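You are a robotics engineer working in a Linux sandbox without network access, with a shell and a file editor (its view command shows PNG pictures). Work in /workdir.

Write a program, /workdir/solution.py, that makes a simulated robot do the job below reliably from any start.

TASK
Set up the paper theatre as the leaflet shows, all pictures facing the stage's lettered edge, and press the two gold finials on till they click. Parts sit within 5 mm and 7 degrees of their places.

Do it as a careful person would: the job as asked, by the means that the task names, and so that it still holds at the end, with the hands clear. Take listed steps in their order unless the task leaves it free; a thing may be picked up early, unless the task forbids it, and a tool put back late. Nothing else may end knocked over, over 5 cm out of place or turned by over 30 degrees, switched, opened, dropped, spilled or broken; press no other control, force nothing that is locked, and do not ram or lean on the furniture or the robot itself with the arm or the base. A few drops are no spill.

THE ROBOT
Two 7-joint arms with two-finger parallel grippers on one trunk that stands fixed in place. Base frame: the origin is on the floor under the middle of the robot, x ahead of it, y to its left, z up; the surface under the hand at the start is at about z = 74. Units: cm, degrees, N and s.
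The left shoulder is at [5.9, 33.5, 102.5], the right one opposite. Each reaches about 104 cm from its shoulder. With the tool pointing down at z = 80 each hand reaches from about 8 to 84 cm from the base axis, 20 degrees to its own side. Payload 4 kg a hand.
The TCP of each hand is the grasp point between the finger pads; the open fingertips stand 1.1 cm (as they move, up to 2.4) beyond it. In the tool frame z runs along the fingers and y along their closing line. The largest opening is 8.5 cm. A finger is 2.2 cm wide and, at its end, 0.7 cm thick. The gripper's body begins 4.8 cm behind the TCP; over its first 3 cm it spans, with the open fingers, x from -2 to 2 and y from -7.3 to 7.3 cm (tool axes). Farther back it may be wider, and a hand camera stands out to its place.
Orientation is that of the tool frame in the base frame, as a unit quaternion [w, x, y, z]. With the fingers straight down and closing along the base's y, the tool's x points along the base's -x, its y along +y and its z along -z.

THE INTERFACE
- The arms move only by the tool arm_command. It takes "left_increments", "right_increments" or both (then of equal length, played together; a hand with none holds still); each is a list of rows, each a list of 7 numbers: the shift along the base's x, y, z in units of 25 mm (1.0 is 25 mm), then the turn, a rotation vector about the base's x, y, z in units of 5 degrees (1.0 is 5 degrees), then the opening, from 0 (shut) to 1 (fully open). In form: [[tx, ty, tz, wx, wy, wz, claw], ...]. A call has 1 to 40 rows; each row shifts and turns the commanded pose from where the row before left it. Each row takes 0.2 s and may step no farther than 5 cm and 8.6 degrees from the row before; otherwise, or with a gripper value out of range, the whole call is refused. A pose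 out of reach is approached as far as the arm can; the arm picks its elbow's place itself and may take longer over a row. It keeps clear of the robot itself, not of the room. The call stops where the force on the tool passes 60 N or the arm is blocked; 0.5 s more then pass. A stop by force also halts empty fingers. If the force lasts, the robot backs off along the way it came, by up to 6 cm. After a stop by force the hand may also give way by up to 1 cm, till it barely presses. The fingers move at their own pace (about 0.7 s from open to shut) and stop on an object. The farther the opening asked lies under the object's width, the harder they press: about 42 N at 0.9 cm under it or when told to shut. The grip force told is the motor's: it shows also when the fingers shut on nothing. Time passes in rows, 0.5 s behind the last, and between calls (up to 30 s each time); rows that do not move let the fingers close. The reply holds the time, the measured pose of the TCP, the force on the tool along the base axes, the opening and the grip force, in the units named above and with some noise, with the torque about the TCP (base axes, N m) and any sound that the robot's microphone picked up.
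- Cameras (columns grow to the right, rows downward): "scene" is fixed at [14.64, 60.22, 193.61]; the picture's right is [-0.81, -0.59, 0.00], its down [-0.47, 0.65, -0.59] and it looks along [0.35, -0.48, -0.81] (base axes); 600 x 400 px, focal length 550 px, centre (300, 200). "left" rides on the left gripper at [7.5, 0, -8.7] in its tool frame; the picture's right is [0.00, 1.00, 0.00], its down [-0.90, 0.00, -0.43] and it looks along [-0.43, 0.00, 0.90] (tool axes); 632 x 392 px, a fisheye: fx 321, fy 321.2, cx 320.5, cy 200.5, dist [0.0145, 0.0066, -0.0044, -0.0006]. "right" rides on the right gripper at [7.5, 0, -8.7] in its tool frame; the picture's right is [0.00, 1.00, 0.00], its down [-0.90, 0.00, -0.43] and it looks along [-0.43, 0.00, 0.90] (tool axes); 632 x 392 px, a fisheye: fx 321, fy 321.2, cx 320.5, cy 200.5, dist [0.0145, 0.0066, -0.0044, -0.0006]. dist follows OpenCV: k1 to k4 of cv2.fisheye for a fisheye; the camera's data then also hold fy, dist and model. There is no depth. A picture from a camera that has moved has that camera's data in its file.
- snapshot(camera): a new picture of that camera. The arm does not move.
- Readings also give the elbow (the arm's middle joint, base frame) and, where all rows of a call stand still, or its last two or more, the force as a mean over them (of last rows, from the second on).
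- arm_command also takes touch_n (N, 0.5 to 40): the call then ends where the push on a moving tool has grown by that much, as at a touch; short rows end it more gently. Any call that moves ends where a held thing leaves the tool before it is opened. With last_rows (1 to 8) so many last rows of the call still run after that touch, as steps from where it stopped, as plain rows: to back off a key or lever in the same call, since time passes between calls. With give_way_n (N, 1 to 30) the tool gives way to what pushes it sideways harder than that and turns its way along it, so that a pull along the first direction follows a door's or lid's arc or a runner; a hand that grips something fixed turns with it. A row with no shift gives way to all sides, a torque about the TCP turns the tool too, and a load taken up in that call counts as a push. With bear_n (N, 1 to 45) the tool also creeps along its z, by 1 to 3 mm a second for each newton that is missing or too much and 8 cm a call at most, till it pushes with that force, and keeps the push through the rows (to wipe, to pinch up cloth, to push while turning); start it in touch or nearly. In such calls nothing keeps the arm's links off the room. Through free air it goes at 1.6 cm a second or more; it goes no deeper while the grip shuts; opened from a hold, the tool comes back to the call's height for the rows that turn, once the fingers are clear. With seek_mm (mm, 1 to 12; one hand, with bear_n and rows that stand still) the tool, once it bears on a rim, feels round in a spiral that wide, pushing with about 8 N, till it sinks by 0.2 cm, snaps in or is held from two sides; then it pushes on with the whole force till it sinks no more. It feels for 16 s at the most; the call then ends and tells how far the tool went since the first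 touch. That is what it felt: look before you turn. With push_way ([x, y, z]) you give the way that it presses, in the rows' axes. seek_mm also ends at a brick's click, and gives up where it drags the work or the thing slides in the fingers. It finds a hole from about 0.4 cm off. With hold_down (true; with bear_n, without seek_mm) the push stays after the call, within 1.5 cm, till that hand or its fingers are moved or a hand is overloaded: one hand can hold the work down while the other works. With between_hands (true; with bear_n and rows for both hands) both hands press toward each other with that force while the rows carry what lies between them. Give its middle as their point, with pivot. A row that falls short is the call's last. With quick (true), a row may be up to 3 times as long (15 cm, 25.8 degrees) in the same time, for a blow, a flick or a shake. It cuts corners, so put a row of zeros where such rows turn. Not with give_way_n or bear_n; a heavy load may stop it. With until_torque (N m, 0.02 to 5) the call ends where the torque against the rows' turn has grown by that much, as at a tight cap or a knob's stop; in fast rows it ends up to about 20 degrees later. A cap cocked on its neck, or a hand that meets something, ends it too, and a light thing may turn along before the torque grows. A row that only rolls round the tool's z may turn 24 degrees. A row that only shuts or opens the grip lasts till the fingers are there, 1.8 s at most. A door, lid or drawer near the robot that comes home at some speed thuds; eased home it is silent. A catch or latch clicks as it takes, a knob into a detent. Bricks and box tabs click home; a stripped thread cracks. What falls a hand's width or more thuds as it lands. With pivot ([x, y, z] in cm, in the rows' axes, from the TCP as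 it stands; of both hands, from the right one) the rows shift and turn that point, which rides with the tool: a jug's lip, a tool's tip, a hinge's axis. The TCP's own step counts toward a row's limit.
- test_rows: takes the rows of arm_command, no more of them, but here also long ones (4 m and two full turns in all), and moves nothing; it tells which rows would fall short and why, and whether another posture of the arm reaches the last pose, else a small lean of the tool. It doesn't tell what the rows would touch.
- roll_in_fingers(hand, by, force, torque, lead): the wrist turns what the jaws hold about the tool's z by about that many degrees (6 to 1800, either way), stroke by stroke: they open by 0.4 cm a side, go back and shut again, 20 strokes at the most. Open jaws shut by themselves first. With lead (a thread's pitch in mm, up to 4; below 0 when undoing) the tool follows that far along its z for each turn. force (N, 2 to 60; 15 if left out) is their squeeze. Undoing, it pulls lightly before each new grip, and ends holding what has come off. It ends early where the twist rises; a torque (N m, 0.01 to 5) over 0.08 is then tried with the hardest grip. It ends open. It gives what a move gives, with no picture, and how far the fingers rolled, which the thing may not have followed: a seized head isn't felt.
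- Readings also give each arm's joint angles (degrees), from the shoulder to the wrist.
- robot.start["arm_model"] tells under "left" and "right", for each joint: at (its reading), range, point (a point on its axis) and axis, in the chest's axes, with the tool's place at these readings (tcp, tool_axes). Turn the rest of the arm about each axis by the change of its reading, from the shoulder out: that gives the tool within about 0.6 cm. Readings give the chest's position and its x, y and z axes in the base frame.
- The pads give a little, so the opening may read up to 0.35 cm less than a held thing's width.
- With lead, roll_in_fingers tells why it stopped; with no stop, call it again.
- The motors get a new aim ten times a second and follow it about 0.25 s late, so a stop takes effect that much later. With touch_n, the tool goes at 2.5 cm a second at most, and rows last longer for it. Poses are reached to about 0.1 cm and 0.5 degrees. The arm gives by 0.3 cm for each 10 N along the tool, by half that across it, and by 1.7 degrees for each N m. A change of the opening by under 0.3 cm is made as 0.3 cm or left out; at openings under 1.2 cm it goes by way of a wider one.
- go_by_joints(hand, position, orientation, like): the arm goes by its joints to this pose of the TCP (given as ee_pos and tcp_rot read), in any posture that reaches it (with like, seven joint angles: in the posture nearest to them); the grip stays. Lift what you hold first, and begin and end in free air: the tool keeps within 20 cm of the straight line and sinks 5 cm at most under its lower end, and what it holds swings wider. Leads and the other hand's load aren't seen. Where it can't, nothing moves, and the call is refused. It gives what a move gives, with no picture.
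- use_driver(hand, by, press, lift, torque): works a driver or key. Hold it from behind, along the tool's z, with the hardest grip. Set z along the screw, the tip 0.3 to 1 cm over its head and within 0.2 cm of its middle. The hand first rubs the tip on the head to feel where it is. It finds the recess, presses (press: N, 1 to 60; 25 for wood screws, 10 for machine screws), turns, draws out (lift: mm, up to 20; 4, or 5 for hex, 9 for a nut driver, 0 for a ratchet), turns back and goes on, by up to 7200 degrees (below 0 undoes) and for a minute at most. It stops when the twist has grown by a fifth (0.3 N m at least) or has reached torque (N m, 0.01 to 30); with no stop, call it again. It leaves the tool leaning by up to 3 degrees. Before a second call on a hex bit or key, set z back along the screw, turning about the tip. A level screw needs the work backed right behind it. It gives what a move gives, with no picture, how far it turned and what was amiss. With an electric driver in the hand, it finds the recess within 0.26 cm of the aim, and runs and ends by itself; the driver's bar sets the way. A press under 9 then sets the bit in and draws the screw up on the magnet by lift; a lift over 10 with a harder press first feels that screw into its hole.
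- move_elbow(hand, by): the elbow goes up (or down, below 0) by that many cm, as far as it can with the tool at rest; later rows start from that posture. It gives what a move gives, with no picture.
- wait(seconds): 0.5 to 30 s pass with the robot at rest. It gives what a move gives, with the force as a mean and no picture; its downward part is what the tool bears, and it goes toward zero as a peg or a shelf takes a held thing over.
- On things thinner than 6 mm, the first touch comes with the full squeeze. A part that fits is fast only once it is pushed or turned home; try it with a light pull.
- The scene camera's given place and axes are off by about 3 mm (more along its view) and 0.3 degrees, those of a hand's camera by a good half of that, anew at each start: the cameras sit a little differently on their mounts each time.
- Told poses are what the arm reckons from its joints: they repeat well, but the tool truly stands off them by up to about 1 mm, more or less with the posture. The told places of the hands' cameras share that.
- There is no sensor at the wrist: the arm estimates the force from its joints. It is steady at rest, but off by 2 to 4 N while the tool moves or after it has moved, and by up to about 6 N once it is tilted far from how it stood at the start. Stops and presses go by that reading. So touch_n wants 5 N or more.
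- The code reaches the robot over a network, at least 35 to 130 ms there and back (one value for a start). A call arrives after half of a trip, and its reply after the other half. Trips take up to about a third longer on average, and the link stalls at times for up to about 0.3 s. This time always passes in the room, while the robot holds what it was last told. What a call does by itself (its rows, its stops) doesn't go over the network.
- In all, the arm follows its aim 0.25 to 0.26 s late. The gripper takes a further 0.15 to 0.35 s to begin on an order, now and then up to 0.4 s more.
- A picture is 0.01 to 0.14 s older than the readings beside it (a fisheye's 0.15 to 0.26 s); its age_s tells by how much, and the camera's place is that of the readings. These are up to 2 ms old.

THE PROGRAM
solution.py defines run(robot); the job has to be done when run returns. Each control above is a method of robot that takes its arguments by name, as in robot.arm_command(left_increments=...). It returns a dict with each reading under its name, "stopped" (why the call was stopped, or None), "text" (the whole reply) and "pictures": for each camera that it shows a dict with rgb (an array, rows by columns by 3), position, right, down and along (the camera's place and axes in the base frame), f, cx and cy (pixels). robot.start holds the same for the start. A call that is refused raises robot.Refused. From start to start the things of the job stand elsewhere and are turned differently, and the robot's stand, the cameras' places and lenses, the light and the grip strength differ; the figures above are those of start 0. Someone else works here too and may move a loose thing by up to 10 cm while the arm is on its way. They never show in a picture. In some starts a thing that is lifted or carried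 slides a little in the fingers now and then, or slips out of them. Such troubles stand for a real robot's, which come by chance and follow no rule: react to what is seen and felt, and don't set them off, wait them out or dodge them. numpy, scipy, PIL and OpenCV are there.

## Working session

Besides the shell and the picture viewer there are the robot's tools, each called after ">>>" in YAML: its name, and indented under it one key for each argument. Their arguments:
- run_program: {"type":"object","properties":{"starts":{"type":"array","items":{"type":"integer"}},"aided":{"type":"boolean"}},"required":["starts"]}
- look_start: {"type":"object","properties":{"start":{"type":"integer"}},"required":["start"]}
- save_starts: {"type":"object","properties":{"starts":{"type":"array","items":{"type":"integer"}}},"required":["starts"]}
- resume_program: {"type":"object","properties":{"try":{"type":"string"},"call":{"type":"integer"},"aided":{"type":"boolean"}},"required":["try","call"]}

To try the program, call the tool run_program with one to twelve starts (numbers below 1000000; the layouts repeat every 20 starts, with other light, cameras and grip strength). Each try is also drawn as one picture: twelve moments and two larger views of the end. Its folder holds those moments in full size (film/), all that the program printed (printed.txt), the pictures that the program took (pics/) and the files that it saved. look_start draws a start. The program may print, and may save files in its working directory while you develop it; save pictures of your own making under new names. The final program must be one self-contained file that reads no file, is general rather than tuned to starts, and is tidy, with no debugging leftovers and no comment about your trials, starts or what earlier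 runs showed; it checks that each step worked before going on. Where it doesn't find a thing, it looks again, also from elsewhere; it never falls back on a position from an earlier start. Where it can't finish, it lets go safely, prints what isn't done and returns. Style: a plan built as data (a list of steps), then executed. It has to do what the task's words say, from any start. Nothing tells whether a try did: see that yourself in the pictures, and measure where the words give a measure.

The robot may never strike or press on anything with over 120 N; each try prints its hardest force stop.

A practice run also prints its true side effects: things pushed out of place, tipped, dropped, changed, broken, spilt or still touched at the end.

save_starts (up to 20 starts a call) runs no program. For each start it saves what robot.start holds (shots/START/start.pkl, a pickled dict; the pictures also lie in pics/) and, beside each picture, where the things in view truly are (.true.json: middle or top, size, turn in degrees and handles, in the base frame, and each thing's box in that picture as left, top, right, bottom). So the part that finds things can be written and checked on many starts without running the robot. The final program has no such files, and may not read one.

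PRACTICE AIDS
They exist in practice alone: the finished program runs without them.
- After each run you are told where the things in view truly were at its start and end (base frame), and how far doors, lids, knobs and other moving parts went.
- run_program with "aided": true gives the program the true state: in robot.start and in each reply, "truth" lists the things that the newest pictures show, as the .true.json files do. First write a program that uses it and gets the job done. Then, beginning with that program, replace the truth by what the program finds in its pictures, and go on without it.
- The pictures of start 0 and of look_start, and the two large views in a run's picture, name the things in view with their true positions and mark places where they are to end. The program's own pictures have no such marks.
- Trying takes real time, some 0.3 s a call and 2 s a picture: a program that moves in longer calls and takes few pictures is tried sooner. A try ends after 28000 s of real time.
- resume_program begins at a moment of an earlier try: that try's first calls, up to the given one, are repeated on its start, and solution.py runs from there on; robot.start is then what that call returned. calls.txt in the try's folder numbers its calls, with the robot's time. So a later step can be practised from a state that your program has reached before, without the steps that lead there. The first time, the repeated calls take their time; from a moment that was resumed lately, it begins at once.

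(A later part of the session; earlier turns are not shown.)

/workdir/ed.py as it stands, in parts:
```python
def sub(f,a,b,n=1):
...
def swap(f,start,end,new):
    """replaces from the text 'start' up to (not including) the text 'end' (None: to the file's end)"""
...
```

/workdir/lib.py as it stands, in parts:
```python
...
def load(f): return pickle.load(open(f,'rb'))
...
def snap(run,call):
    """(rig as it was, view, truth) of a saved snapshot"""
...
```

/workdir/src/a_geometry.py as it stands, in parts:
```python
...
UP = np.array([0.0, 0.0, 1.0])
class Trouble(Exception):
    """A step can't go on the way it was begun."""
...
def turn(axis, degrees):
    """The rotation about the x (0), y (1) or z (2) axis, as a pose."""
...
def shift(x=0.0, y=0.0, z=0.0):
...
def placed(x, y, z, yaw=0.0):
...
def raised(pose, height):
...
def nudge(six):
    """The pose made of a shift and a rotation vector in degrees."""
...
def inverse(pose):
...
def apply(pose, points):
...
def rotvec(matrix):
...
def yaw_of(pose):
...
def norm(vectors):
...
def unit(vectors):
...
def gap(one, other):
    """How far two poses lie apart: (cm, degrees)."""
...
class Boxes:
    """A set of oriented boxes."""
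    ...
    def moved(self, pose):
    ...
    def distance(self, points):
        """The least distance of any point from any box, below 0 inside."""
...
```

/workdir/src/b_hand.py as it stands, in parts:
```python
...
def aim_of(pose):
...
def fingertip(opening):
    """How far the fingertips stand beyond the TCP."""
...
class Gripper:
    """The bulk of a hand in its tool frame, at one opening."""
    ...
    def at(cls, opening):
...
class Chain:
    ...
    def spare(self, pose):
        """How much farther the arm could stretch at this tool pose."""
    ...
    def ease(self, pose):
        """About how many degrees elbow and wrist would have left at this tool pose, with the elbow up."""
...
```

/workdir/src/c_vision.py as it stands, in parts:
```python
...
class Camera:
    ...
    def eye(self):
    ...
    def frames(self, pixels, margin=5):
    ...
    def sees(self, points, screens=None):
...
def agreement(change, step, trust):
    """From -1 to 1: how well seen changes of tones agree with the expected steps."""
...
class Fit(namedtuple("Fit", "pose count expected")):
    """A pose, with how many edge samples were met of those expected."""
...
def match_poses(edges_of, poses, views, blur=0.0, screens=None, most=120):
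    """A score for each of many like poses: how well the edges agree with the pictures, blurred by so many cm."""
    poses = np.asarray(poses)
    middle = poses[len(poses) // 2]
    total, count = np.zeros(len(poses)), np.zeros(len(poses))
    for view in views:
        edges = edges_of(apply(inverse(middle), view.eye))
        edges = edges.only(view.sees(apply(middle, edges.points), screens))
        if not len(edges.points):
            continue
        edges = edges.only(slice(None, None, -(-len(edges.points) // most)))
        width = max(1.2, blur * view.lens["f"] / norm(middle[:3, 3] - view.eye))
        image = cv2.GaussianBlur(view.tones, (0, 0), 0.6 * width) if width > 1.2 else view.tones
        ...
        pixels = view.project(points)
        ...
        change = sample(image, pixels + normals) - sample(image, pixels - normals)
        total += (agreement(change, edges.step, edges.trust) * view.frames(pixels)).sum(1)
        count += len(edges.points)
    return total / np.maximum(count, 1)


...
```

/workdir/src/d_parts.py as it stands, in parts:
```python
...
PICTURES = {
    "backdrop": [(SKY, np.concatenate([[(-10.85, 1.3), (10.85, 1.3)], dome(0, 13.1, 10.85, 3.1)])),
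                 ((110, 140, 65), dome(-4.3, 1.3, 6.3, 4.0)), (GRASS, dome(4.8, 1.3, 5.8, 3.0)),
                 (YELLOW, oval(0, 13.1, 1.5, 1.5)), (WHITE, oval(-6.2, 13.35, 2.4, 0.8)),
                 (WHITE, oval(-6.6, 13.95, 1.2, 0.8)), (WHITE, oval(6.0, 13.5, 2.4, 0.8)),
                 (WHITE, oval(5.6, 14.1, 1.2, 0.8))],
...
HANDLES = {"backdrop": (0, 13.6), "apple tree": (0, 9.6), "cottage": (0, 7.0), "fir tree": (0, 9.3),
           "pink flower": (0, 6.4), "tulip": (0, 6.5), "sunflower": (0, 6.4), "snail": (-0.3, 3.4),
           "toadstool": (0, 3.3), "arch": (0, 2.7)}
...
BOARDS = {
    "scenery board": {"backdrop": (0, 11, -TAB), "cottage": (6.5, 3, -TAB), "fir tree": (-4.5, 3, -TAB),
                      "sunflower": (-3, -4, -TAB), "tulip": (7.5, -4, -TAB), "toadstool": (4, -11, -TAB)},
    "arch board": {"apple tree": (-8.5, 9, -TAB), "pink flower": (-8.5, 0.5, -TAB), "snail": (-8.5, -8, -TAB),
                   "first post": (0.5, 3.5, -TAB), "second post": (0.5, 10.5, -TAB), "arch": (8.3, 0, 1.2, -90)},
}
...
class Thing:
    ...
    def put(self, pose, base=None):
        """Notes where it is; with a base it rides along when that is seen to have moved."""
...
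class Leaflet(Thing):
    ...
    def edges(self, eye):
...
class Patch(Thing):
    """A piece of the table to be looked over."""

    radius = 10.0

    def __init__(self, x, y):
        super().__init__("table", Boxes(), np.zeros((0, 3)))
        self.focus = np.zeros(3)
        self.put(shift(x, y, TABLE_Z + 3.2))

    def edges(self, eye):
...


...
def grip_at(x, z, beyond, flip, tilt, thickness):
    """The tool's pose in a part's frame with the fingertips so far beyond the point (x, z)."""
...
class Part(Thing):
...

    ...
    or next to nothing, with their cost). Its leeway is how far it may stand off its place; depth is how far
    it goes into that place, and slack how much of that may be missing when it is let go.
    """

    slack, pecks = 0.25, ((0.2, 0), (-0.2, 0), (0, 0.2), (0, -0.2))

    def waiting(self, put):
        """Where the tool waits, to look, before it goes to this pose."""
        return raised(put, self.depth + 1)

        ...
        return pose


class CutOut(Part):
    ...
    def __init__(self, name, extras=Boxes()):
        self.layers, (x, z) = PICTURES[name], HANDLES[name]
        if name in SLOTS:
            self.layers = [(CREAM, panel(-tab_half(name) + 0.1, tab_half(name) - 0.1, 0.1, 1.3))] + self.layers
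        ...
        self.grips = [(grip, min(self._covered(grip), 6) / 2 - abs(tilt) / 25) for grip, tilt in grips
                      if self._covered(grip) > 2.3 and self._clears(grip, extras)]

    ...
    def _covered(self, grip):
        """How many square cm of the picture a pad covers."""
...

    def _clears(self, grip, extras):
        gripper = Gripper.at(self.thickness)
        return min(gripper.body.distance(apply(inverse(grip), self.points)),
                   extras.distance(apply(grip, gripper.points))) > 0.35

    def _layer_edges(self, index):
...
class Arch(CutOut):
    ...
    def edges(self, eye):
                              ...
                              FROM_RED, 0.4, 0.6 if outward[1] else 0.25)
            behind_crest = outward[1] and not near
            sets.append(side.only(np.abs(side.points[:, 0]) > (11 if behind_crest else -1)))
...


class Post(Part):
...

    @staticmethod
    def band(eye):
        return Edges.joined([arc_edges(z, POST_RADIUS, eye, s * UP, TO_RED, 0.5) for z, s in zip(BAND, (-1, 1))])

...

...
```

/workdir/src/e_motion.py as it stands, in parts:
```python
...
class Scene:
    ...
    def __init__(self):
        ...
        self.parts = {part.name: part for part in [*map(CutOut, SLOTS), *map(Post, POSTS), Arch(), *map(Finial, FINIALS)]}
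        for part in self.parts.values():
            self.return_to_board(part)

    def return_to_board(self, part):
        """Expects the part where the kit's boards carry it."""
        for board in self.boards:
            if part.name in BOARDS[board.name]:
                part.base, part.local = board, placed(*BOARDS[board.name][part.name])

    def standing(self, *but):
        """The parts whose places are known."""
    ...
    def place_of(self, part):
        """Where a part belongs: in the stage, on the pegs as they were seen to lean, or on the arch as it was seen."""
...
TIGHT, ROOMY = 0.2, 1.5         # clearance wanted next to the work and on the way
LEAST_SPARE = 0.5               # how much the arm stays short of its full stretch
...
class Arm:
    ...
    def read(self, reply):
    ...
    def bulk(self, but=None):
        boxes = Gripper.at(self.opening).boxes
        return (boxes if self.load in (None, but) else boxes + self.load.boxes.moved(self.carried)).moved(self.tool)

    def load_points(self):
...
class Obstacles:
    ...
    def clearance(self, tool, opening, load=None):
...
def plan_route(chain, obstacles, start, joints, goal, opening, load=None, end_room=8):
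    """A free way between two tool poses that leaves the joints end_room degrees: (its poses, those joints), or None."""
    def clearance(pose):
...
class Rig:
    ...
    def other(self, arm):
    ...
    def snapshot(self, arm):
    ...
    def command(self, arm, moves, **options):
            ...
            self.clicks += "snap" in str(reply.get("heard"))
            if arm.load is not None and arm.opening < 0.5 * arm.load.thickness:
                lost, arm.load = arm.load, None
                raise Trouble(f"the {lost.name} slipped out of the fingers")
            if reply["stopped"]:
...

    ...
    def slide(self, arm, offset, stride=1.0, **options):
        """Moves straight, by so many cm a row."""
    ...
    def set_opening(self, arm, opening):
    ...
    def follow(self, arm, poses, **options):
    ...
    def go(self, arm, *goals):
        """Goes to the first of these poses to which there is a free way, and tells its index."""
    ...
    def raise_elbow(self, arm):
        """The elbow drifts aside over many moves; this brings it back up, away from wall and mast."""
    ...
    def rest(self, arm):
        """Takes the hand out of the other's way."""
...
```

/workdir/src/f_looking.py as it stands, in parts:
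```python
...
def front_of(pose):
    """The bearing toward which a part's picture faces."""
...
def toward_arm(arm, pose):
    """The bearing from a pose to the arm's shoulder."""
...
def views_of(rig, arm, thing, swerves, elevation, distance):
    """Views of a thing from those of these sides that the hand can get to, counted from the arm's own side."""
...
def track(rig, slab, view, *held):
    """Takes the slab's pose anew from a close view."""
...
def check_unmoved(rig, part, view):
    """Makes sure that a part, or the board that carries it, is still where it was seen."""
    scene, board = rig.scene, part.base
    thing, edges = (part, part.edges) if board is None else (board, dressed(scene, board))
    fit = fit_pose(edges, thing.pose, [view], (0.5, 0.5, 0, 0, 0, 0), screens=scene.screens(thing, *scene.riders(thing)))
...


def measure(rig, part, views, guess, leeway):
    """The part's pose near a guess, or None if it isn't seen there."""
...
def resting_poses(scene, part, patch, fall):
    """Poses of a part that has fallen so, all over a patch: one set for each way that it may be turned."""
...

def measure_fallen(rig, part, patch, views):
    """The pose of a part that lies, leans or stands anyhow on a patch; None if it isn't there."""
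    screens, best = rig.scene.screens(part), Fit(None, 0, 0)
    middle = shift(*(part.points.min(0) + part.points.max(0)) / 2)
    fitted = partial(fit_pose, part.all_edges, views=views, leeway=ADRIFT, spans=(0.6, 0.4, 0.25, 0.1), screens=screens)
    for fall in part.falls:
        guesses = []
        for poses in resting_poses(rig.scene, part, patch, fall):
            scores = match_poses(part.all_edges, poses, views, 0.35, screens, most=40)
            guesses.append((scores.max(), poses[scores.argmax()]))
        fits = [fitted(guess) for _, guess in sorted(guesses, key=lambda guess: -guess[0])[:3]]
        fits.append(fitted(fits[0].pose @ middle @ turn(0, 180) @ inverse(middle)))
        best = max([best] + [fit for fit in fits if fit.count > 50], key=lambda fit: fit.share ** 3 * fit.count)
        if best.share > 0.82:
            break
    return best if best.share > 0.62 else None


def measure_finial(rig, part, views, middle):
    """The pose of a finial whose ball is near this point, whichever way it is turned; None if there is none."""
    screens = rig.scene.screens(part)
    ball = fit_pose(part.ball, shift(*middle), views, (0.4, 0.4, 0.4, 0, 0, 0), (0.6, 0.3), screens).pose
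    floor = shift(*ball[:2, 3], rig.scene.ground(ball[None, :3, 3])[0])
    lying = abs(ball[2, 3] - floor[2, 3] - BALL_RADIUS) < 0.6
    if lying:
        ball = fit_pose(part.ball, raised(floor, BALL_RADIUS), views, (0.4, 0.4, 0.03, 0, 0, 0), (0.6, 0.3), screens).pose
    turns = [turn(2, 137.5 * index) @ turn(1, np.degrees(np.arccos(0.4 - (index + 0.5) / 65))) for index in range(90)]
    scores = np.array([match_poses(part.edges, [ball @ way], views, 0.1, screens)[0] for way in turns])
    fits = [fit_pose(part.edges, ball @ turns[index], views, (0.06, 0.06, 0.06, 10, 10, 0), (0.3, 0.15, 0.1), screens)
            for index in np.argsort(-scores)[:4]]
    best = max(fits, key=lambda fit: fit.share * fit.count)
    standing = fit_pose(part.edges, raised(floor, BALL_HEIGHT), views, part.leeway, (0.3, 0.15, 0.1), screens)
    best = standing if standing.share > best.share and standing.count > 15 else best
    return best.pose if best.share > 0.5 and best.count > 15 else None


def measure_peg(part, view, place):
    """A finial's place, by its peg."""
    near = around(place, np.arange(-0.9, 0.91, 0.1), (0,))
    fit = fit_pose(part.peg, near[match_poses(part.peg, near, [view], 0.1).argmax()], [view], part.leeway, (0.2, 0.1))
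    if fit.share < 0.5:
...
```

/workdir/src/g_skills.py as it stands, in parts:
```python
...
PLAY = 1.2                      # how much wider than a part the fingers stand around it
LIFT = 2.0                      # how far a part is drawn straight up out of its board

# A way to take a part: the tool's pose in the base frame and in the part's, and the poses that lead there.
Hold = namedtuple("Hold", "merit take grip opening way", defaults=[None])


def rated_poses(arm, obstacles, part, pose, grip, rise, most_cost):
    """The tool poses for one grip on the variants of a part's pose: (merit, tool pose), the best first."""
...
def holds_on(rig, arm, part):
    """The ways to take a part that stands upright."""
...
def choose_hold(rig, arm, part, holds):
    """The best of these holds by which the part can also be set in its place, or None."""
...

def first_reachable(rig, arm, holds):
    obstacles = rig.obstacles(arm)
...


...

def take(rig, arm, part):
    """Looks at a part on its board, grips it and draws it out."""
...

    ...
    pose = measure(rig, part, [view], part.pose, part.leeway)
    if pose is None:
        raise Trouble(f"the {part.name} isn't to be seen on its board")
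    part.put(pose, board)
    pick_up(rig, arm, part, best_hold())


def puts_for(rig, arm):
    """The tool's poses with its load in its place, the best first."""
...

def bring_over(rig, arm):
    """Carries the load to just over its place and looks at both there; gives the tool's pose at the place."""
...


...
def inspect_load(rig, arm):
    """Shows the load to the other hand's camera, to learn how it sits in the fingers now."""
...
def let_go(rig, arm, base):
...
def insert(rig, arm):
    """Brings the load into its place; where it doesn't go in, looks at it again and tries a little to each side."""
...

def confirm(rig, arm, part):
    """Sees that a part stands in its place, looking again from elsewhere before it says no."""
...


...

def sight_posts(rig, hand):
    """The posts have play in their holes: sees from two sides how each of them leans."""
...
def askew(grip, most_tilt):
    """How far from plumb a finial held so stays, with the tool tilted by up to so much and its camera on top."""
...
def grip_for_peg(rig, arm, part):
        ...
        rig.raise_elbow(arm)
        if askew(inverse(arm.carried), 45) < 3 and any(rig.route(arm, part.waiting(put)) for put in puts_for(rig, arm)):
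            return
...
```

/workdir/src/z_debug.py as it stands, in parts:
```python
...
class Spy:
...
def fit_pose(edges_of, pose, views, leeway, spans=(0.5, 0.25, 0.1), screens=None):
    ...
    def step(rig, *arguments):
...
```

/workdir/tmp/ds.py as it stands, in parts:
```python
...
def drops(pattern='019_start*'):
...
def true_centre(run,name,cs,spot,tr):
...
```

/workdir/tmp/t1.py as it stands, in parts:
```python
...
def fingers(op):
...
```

View /workdir/tmp/a.png

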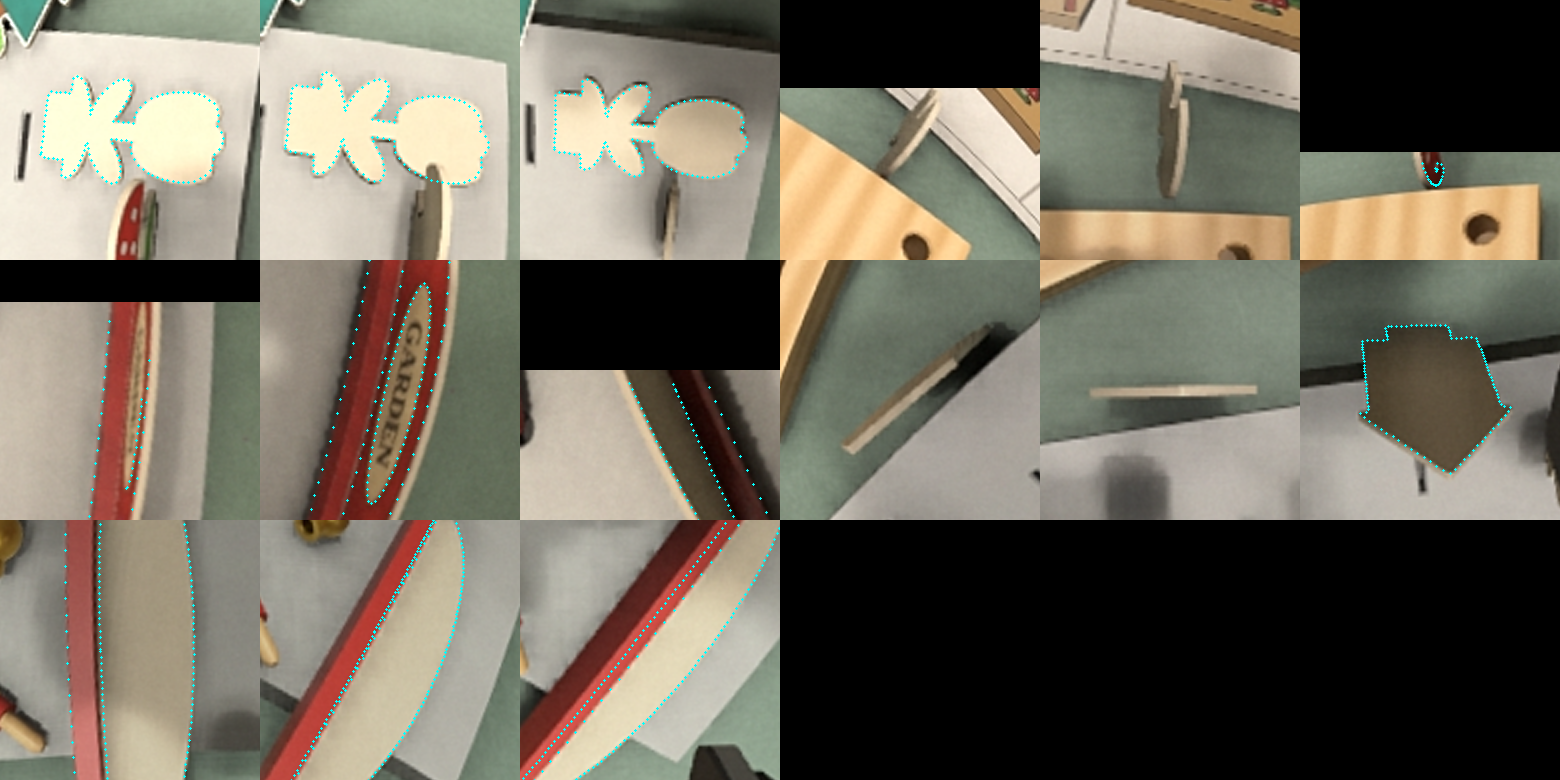

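```bash
cd /workdir && cat > tmp/e.py <<'E'
from ed import *
sub('c',"""        total += (agreement(change, edges.step, edges.trust) * view.frames(pixels)).sum(1)
""","""        fits, plain = agreement(change, edges.step, edges.trust) * view.frames(pixels), ~edges.step.any(1)
        total += fits[:, ~plain].sum(1) + 1.25 * norm((fits[:, plain, None] * unit(change[:, plain])).sum(1))
""")
sub('d',"behind_crest = outward[1] and not near","behind_crest = outward[1] and level and not near")
sub('d','''    def waiting(self, put):
        """Where the tool waits, to look, before it goes to this pose."""
''','''    def lose(self, pose):
        """Notes that it has gone from this pose."""
        self.put(None)
        self.lost_at = apply(pose, self.focus)[:2]

    def all_edges(self, eye):
        return self.edges(eye)

    def waiting(self, put):
        """Where the tool waits, to look, before it goes to this pose."""
''')
sub('d','''    slack, pecks = 0.25, ((0.2, 0), (-0.2, 0), (0, 0.2), (0, -0.2))
''','''    slack, pecks, lost_at = 0.25, ((0.2, 0), (-0.2, 0), (0, 0.2), (0, -0.2)), None
''')
sub('d','''    it goes into that place, and slack how much of that may be missing when it is let go.
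''','''    it goes into that place, and slack how much of that may be missing when it is let go. Its falls are the
    ways it may come to rest when dropped (tipped over, turned in its plane), the likeliest first.
''')
sub('d','''        self.layers, (x, z) = PICTURES[name], HANDLES[name]
''','''        self.layers, self.extras, (x, z) = PICTURES[name], extras, HANDLES[name]
''')
sub('d',"self._clears(grip, extras)]","self._clears(grip)]")
sub('d',"""    def _clears(self, grip, extras):""","""    def _clears(self, grip):""")
sub('d',"""                   extras.distance(apply(grip, gripper.points))) > 0.35
""","""                   self.extras.distance(apply(grip, gripper.points))) > 0.35

    def rescues(self):
        \"\"\"Grips that get it up from the table: (grip, merit, the width across its edges or 0 for one on its faces).\"\"\"
        for z, flip, tilt in product((1.6, 3.0, HANDLES[self.name][1]), (0, 180), range(0, 360, 15)):
            grip = grip_at(0, z, 0.8, flip, tilt, self.thickness)
            if self._covered(grip) > 1.5 and self._clears(grip):
                yield grip, 2, 0
        outline = np.concatenate([np.insert(self.rim, 1, 0, 1), self.extras.outline(0.1)])
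        for angle in range(-75, 91, 15):
            across, _, along = apply(turn(1, -angle), outline).T
            for middle in np.arange(along.min(), along.max(), 0.4):
                aside = np.abs(along - middle)
                ends = [np.where(aside < 1.35, side * across - 0.15 * aside, -99).argmax() for side in (-1, 1)]
                width, spot = np.ptp(across[ends]), turn(1, angle) @ shift(across[ends].mean(), 0, middle)
                merit = -aside[ends].max() - abs(angle) / 60 - norm(spot[:3, 3] - self.focus) / 8
                for side, flip, tilt in product((-90, 90), (-90, 90), (0, -14, 14)):
                    if 1 < width < 7.2 and aside[ends].max() < 0.6:
                        yield spot @ turn(0, side) @ grip_at(0, 0, -0.3, flip, tilt, width), merit - abs(tilt) / 12, width
""")
sub('d','''    @staticmethod
    def band(eye):''','''    def rescues(self):
        """Grips across it that leave its top free: (grip, merit, width)."""
        for z, spin, tilt in product((4, 7, 10), range(0, 360, 15), (-110, -90, -70, -50, 50, 70, 90, 110)):
            yield turn(2, spin) @ grip_at(0, z, 0.2, 0, tilt, self.thickness), -abs(z - 8) / 4, self.thickness

    @staticmethod
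    def band(eye):''')

sub('e','''        return (boxes if self.load in (None, but) else boxes + self.load.boxes.moved(self.carried)).moved(self.tool)
''','''        if self.load not in (None, but) and self.load.pose is None:
            boxes += self.load.boxes.moved(self.carried)
        return boxes.moved(self.tool)
''')
sub('e','''            if arm.load is not None and arm.opening < 0.5 * arm.load.thickness:
                lost, arm.load = arm.load, None
''','''            if arm.load is not None and arm.opening < arm.asked + 0.15:
                lost, arm.load = arm.load, None
                lost.lose(arm.tool @ arm.carried)
''')

swap('f','def measure_fallen','def measure_finial(rig','''def measure_fallen(rig, part, patch, views):
    """The pose of a part that lies, leans or stands anyhow on a patch; None if it isn't there."""
    scene, middle = rig.scene, shift(*(part.points.min(0) + part.points.max(0)) / 2)
    screens, best = scene.screens(part), Fit(None, 0, 0)
    fitted = partial(fit_pose, part.all_edges, views=views, leeway=ADRIFT, spans=(0.6, 0.4, 0.25, 0.1), screens=screens)

    def guesses():
        board, local = scene.home_of(part)
        yield [board.pose @ local, scene.place_of(part)]
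        for fall in part.falls:
            rated = []
            for poses in resting_poses(scene, part, patch, fall):
                scores = match_poses(part.all_edges, poses, views, 0.35, screens, most=40)
                rated.append((scores.max(), poses[scores.argmax()]))
            yield [pose for _, pose in sorted(rated, key=lambda entry: -entry[0])[:3]]

    for poses in guesses():
        fits = [fitted(pose) for pose in poses]
        fits += [fitted(fit.pose @ middle @ turn(0, 180) @ inverse(middle)) for fit in fits if fit.share > 0.6]
        best = max([best] + [fit for fit in fits if fit.count > 70], key=lambda fit: fit.share ** 4 * fit.count)
        if best.share > 0.82:
            break
    return best.pose if best.share > 0.7 else None


def find_fallen(rig, part):
    """Searches where the part was lost, then all round that, and looks at what it finds from close by."""
    patches = [Patch(*part.lost_at + 14 * np.array(step)) for step in product((0, -1, 1), repeat=2)]
    for patch in sorted(patches, key=lambda patch: norm(patch.pose[:2, 3] - part.lost_at)):
        arm = rig.arms["left" if patch.pose[1, 3] > 0 else "right"]
        rig.rest(rig.other(arm))
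        rig.set_opening(arm, 8.5)
        rig.raise_elbow(arm)
        views = list(islice(views_of(rig, arm, patch, (0, -90, 90, 180, -45, 45), 60, 31), 4))
        part.put(measure_fallen(rig, part, patch, views) if views else None)
        if part.pose is not None:
            close = Patch(*apply(part.pose, part.focus)[:2], radius=5)
            views += islice(views_of(rig, arm, close, (45, -45, 135, -135), 58, 21), 2)
            fit = fit_pose(part.all_edges, part.pose, views, ADRIFT, screens=rig.scene.screens(part))
            part.put(fit.pose if fit.share > 0.65 else None)
        if part.pose is not None:
            return
    raise Trouble(f"the {part.name} is nowhere to be seen")


''')
sub('f',"""    thing, edges = (part, part.edges) if board""","""    thing, edges = (part, part.all_edges) if board""")
sub('d','''    radius = 10.0

    def __init__(self, x, y):
        super().__init__("table", Boxes(), np.zeros((0, 3)))
        self.focus = np.zeros(3)
''','''    def __init__(self, x, y, radius=10.0):
        super().__init__("table", Boxes(), np.zeros((0, 3)))
        self.focus, self.radius = np.zeros(3), radius
''')
sub('e','''        for part in self.parts.values():
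            self.return_to_board(part)

    def return_to_board(self, part):
        """Expects the part where the kit's boards carry it."""
        for board in self.boards:
            if part.name in BOARDS[board.name]:
                part.base, part.local = board, placed(*BOARDS[board.name][part.name])
''','''        for part in self.parts.values():
            part.base, part.local = self.home_of(part)

    def home_of(self, part):
        """The board that carries a part as the kit comes, and its pose on that."""
        for board in self.boards:
            if part.name in BOARDS[board.name]:
                return board, placed(*BOARDS[board.name][part.name])
        return None, None
''')

sub('g','''# A way to take a part: the tool's pose in the base frame and in the part's, and the poses that lead there.
Hold = namedtuple("Hold", "merit take grip opening way", defaults=[None])
''','''# A way to take a part: the tool's pose in the base frame and in the part's, and the poses that lead there.
# A pinch is the width of a part that lies so flat that the fingertips have to feel for the table beside it.
Hold = namedtuple("Hold", "merit take grip opening pinch way", defaults=[0, None])
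''')
swap('g','def first_reachable','def take(rig','''def first_reachable(rig, arm, holds, run_up=0.0):
    """The first of these holds to which there is a way; it may end in a straight run along the fingers."""
    obstacles = rig.obstacles(arm)
    for hold in holds:
        route = plan_route(arm.chain, obstacles, arm.tool, arm.joints, hold.take @ shift(z=-run_up), hold.opening)
        if route:
            return hold._replace(way=route[0] + [hold.take @ shift(z=1 - back) for back in np.arange(run_up, 0, -1)])
    return None


def seize(rig, arm, part, hold):
    """Brings the fingers around a part, shuts them and notes how it sits in them."""
    rig.set_opening(arm, hold.opening)
    split = max((index + 1 for index, pose in enumerate(hold.way) if gap(pose, hold.take)[0] > 3.5), default=0)
    rig.follow(arm, hold.way[:split])
    check_unmoved(rig, part, rig.snapshot(arm))
    rig.follow(arm, hold.way[split:], touch_n=12)
    if hold.pinch and rig.slide(arm, 1.3 * arm.tool[:3, 2], 0.15, touch_n=6)["stopped"]:
        rig.slide(arm, (fingertip(arm.opening) - fingertip(hold.pinch)) * arm.tool[:3, 2])
    off = inverse(arm.tool) @ hold.take
    rig.set_opening(arm, max(hold.pinch - 0.6, 0.0))
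    if not arm.asked + 0.15 < arm.opening < hold.opening - PLAY + 0.3:
        rig.set_opening(arm, hold.opening)
        raise Trouble(f"the fingers missed the {part.name}")
    arm.load, arm.carried = part, nudge((off[0, 3], 0, off[2, 3], 0, rotvec(off)[1], 0)) @ inverse(hold.grip)
    part.put(None)


def pick_up(rig, arm, part, hold):
    seize(rig, arm, part, hold)
    rig.slide(arm, LIFT * UP, 0.7)


''')
sub('g','''    if pose is None:
        raise Trouble(f"the {part.name} isn't to be seen on its board")
''','''    if pose is None:
        part.lose(part.pose)
        raise Trouble(f"the {part.name} isn't to be seen on its board")
''')
sub('g','''def bring_over(rig, arm):''','''def suits_place(rig, arm):
    """Whether the hand, as it holds its load, can get it to its place."""
    return not arm.asked and any(rig.route(arm, arm.load.waiting(put)) for put in puts_for(rig, arm))


def bring_over(rig, arm):''')
sub('g',"askew(inverse(arm.carried), 45) < 3 and any(rig.route(arm, part.waiting(put)) for put in puts_for(rig, arm)):","askew(inverse(arm.carried), 45) < 3 and suits_place(rig, arm):")
swap('g','def confirm(rig','def sight_posts','''def in_place(scene, part, pose):
    goal = scene.place_of(part)
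    return pose is not None and any(gap(pose, goal @ turned)[0] < 0.4 and gap(pose, goal @ turned)[1] < 5
                                    for turned in [np.eye(4)] + isinstance(part, Post) * [turn(2, yaw_of(inverse(goal) @ pose))])


def confirm(rig, arm, part):
    """Sees that a part stands in its place, looking again from elsewhere before it says no."""
    stage = rig.scene.stage
    ahead = front_of(stage.pose) - toward_arm(arm, part.pose) if isinstance(part, CutOut) else 0
    for view in islice(views_of(rig, arm, part, np.add(ahead, (0, 35, -35, 70, -70)), 52, 20), 3):
        track(rig, stage, view)
        pose = measure(rig, part, [view], rig.scene.place_of(part), np.maximum(part.leeway, (0.3, 0.1, 0.3, 2.5, 3, 0)))
        if in_place(rig.scene, part, pose):
            return part.put(pose, stage)
    part.lose(part.pose)
    raise Trouble(f"the {part.name} isn't seen in its place")


def holds_on_fallen(rig, arm, part):
    """The ways to take a part however it lies: best so that it can go to its place, else so that the other hand can take it."""
    obstacles, place, holds = rig.obstacles(arm, part), rig.scene.place_of(part), []
    direct = [(variant @ grip, 4 + merit, 0) for variant, cost in part.variants if not cost for grip, merit in part.grips]
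    others = [apply(grip, Gripper.at(part.thickness + PLAY).points) for grip, _, _ in direct[::3]]
    for index, (grip, merit, pinch) in enumerate([*direct, *part.rescues()]):
        take, width = part.pose @ grip, pinch or part.thickness
        if take[2, 2] > -0.55 or arm.chain.spare(raised(take, 5)) < LEAST_SPARE or arm.chain.ease(take) < 6:
            continue
        room = min(obstacles.clearance(take @ shift(z=-back), width + play) for back, play in ((0, 0), (0, PLAY), (2, PLAY)))
        if room > TIGHT and (rated_poses(arm, obstacles, part, place, grip, part.depth + 1, 2) if index < len(direct) else
                             any(Gripper.at(width).boxes.moved(grip).distance(points) > 0.5 for points in others)):
            holds.append(Hold(merit + min(room, 1) - 2 * take[2, 2], take, grip, width + PLAY, pinch))
    return sorted(holds, key=lambda hold: -hold.merit)


def gather(rig, part):
    """Picks a fallen part up with the nearer hand, or else the other one; gives that arm."""
    for arm in sorted(rig.arms.values(), key=lambda arm: norm(arm.chain.shoulder - part.pose[:3, 3])):
        rig.rest(rig.other(arm))
        rig.raise_elbow(arm)
        hold = first_reachable(rig, arm, holds_on_fallen(rig, arm, part)[:40], 4.0)
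        if hold is not None:
            pick_up(rig, arm, part, hold)
            return arm
    raise Trouble(f"no hand finds a grip on the fallen {part.name}")


def offers(arm):
    """Tool poses at which the hand holds its load about upright in front of the robot, the easiest first."""
    side, rated = 1 if arm.hand == "left" else -1, []
    for (x, y, z), yaw, slant in product(((40, 0, 97), (42, -6, 100), (46, 0, 105)), range(0, 360, 15), range(-45, 46, 15)):
        tool = turn(2, yaw) @ turn(1, slant) @ inverse(arm.carried)
        tool[:3, 3] = x, side * y, z
        tilt, lean = np.abs(aim_of(tool)[4:])
        if tilt < 100 and lean < 50 and side * tool[1, 2] < 0 and arm.chain.ease(tool) > 12:
            rated.append((abs(slant) / 15 + lean / 30 + x / 8 + side * tool[1, 2] - min(arm.chain.ease(tool), 30) / 15, tool))
    return [tool for _, tool in sorted(rated, key=lambda entry: entry[0])]


def hand_over(rig, giver):
    """The other hand takes the load by a grip that suits its place; gives that arm."""
    part, taker, tools = giver.load, rig.other(giver), offers(giver)
    rig.set_opening(taker, part.thickness + PLAY)
    rig.raise_elbow(taker)
    for _ in range(4):
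        rig.go(giver, *tools[:30])
        fit = fit_pose(part.all_edges, giver.tool @ giver.carried, [rig.snapshot(giver)], (0.2, 0.1, 0.2, 3, 4, 1))
        if fit.share > 0.5:
            giver.carried = inverse(giver.tool) @ fit.pose
        part.put(giver.tool @ giver.carried)
        try:
            hold = choose_hold(rig, taker, part, holds_on(rig, taker, part))
            if hold is not None:
                seize(rig, taker, part, hold)
                giver.load = None
                rig.set_opening(giver, min(giver.opening + PLAY, 8.5))
                rig.slide(giver, -7 * giver.tool[:3, 2])
                rig.rest(giver)
                return taker
        finally:
            part.put(None)
        tools = [tool for tool in tools if gap(tool, giver.tool)[1] > 25]
    raise Trouble(f"the {part.name} can't be handed over")


def set_part(rig, hand, name):
    scene, part = rig.scene, rig.scene.parts[name]
    arm = next((arm for arm in rig.arms.values() if arm.load is part), rig.arms[hand])
    if part.base is None and arm.load is None:
        find_fallen(rig, part)
        part.lost_at = apply(part.pose, part.focus)[:2]
        if in_place(scene, part, part.pose):
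            return part.put(part.pose, scene.stage)
        arm = gather(rig, part)
    rig.rest(rig.other(arm))
    if part.base in scene.boards:
        take(rig, arm, part)
    if arm.load is part:
        if not suits_place(rig, arm):
            arm = hand_over(rig, arm)
        if part.lost_at is not None:
            inspect_load(rig, arm)
        insert(rig, arm)
        let_go(rig, arm, scene.stage)
    confirm(rig, arm, part)


''')
E
PYTHONPATH=$PYTHONPATH:/workdir python3 tmp/e.py
cat > tmp/t.py <<'E'
exec(open('/workdir/tmp/ds.py').read())
D=drops(); ims=[]
for k in map(int,sys.argv[1:]):
    run,name,cs,spot,tr=D[k]; t=true_centre(*D[k]); c=np.array(t[1])
    views=[snap(run,call)[1] for call in cs]; rig=snap(run,cs[-1])[0]; part=rig.scene.parts[name]
    patch=Patch(*(c[:2]+np.clip(spot-c[:2],-5,5))); t0=time.time()
    p=measure_fallen(rig,part,patch,views)
    mid=(part.points.max(0)+part.points.min(0))/2
    seen=[int(v.sees(c[None])[0]) for v in views]
    if p is None: print(k,name,f'{time.time()-t0:.0f}s NONE',seen,flush=True); continue
    f=fit_pose(part.all_edges,p,views,ADRIFT,screens=rig.scene.screens(part))
    print(k,name,f'{time.time()-t0:.0f}s',seen,f'{f.share:.2f} n{f.count} err {min(norm(apply(f.pose,mid)-x[1]) for x in tr):.2f} tilt {np.degrees(np.arccos(f.pose[2,2])):.0f}/{t[3]}',flush=True)
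    pickle.dump(f.pose,open(f'/workdir/tmp/fallen{k}.pkl','wb'))
E
export OMP_NUM_THREADS=1; (python3 tmp/t.py 0 2 4 24 40 42 14 > tmp/o1.txt 2>&1 & python3 tmp/t.py 1 3 19 25 31 33 8 27 > tmp/o2.txt 2>&1; wait); sort -n tmp/o1.txt tmp/o2.txt
```

```text
0 cottage 3s [1, 1, 1] 0.89 n287 err 0.09 tilt 90/90
1 fir tree 4s [1, 1, 1] 0.93 n449 err 0.22 tilt 83/83
2 apple tree 3s [1, 1, 1] 0.94 n349 err 0.12 tilt 97/98
3 tulip 2s [1, 1, 1] 0.94 n374 err 0.10 tilt 90/90
4 sunflower 55s [1, 1, 1] 0.78 n358 err 0.13 tilt 85/84
8 arch 26s [1, 1, 1] 0.94 n661 err 0.12 tilt 3/3
14 first post 3s [1, 1, 1] 0.86 n308 err 0.14 tilt 82/83
19 tulip 2s [1, 1, 1] 0.92 n359 err 0.08 tilt 90/90
24 arch 129s NONE [1, 1, 1]
25 cottage 60s NONE [1, 1, 1]
27 tulip 18s [1, 1, 1] 0.95 n129 err 0.53 tilt 30/30
31 second post 16s NONE [1, 0, 1]
33 pink flower 7s [1, 1, 1] 0.90 n367 err 0.10 tilt 66/66
40 snail 31s NONE [0, 1, 1]
42 arch 0s [1, 1, 1] 0.98 n399 err 0.25 tilt 0/0
```

```bash
cd /workdir && ls && wc -l src/*.py && cat build.sh
```

```text
__pycache__
base.py
both.sh
build.sh
cam.py
ed.py
ex1.py
ex2.py
fake.py
kin.py
lib.py
mkres.py
mont.py
pics
runs
shots
solution.py
src
start0
tmp
truth.py
   153 src/a_geometry.py
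   168 src/b_hand.py
   305 src/c_vision.py
   463 src/d_parts.py
   322 src/e_motion.py
   330 src/f_looking.py
   450 src/g_skills.py
    46 src/h_plan.py
   151 src/z_debug.py
  2388 total
#!/bin/bash
# build.sh [extra files...]: joins the sources into solution.py
cd /workdir && cat src/[a-h]_*.py "$@" > solution.py && python3 -m py_compile solution.py
```

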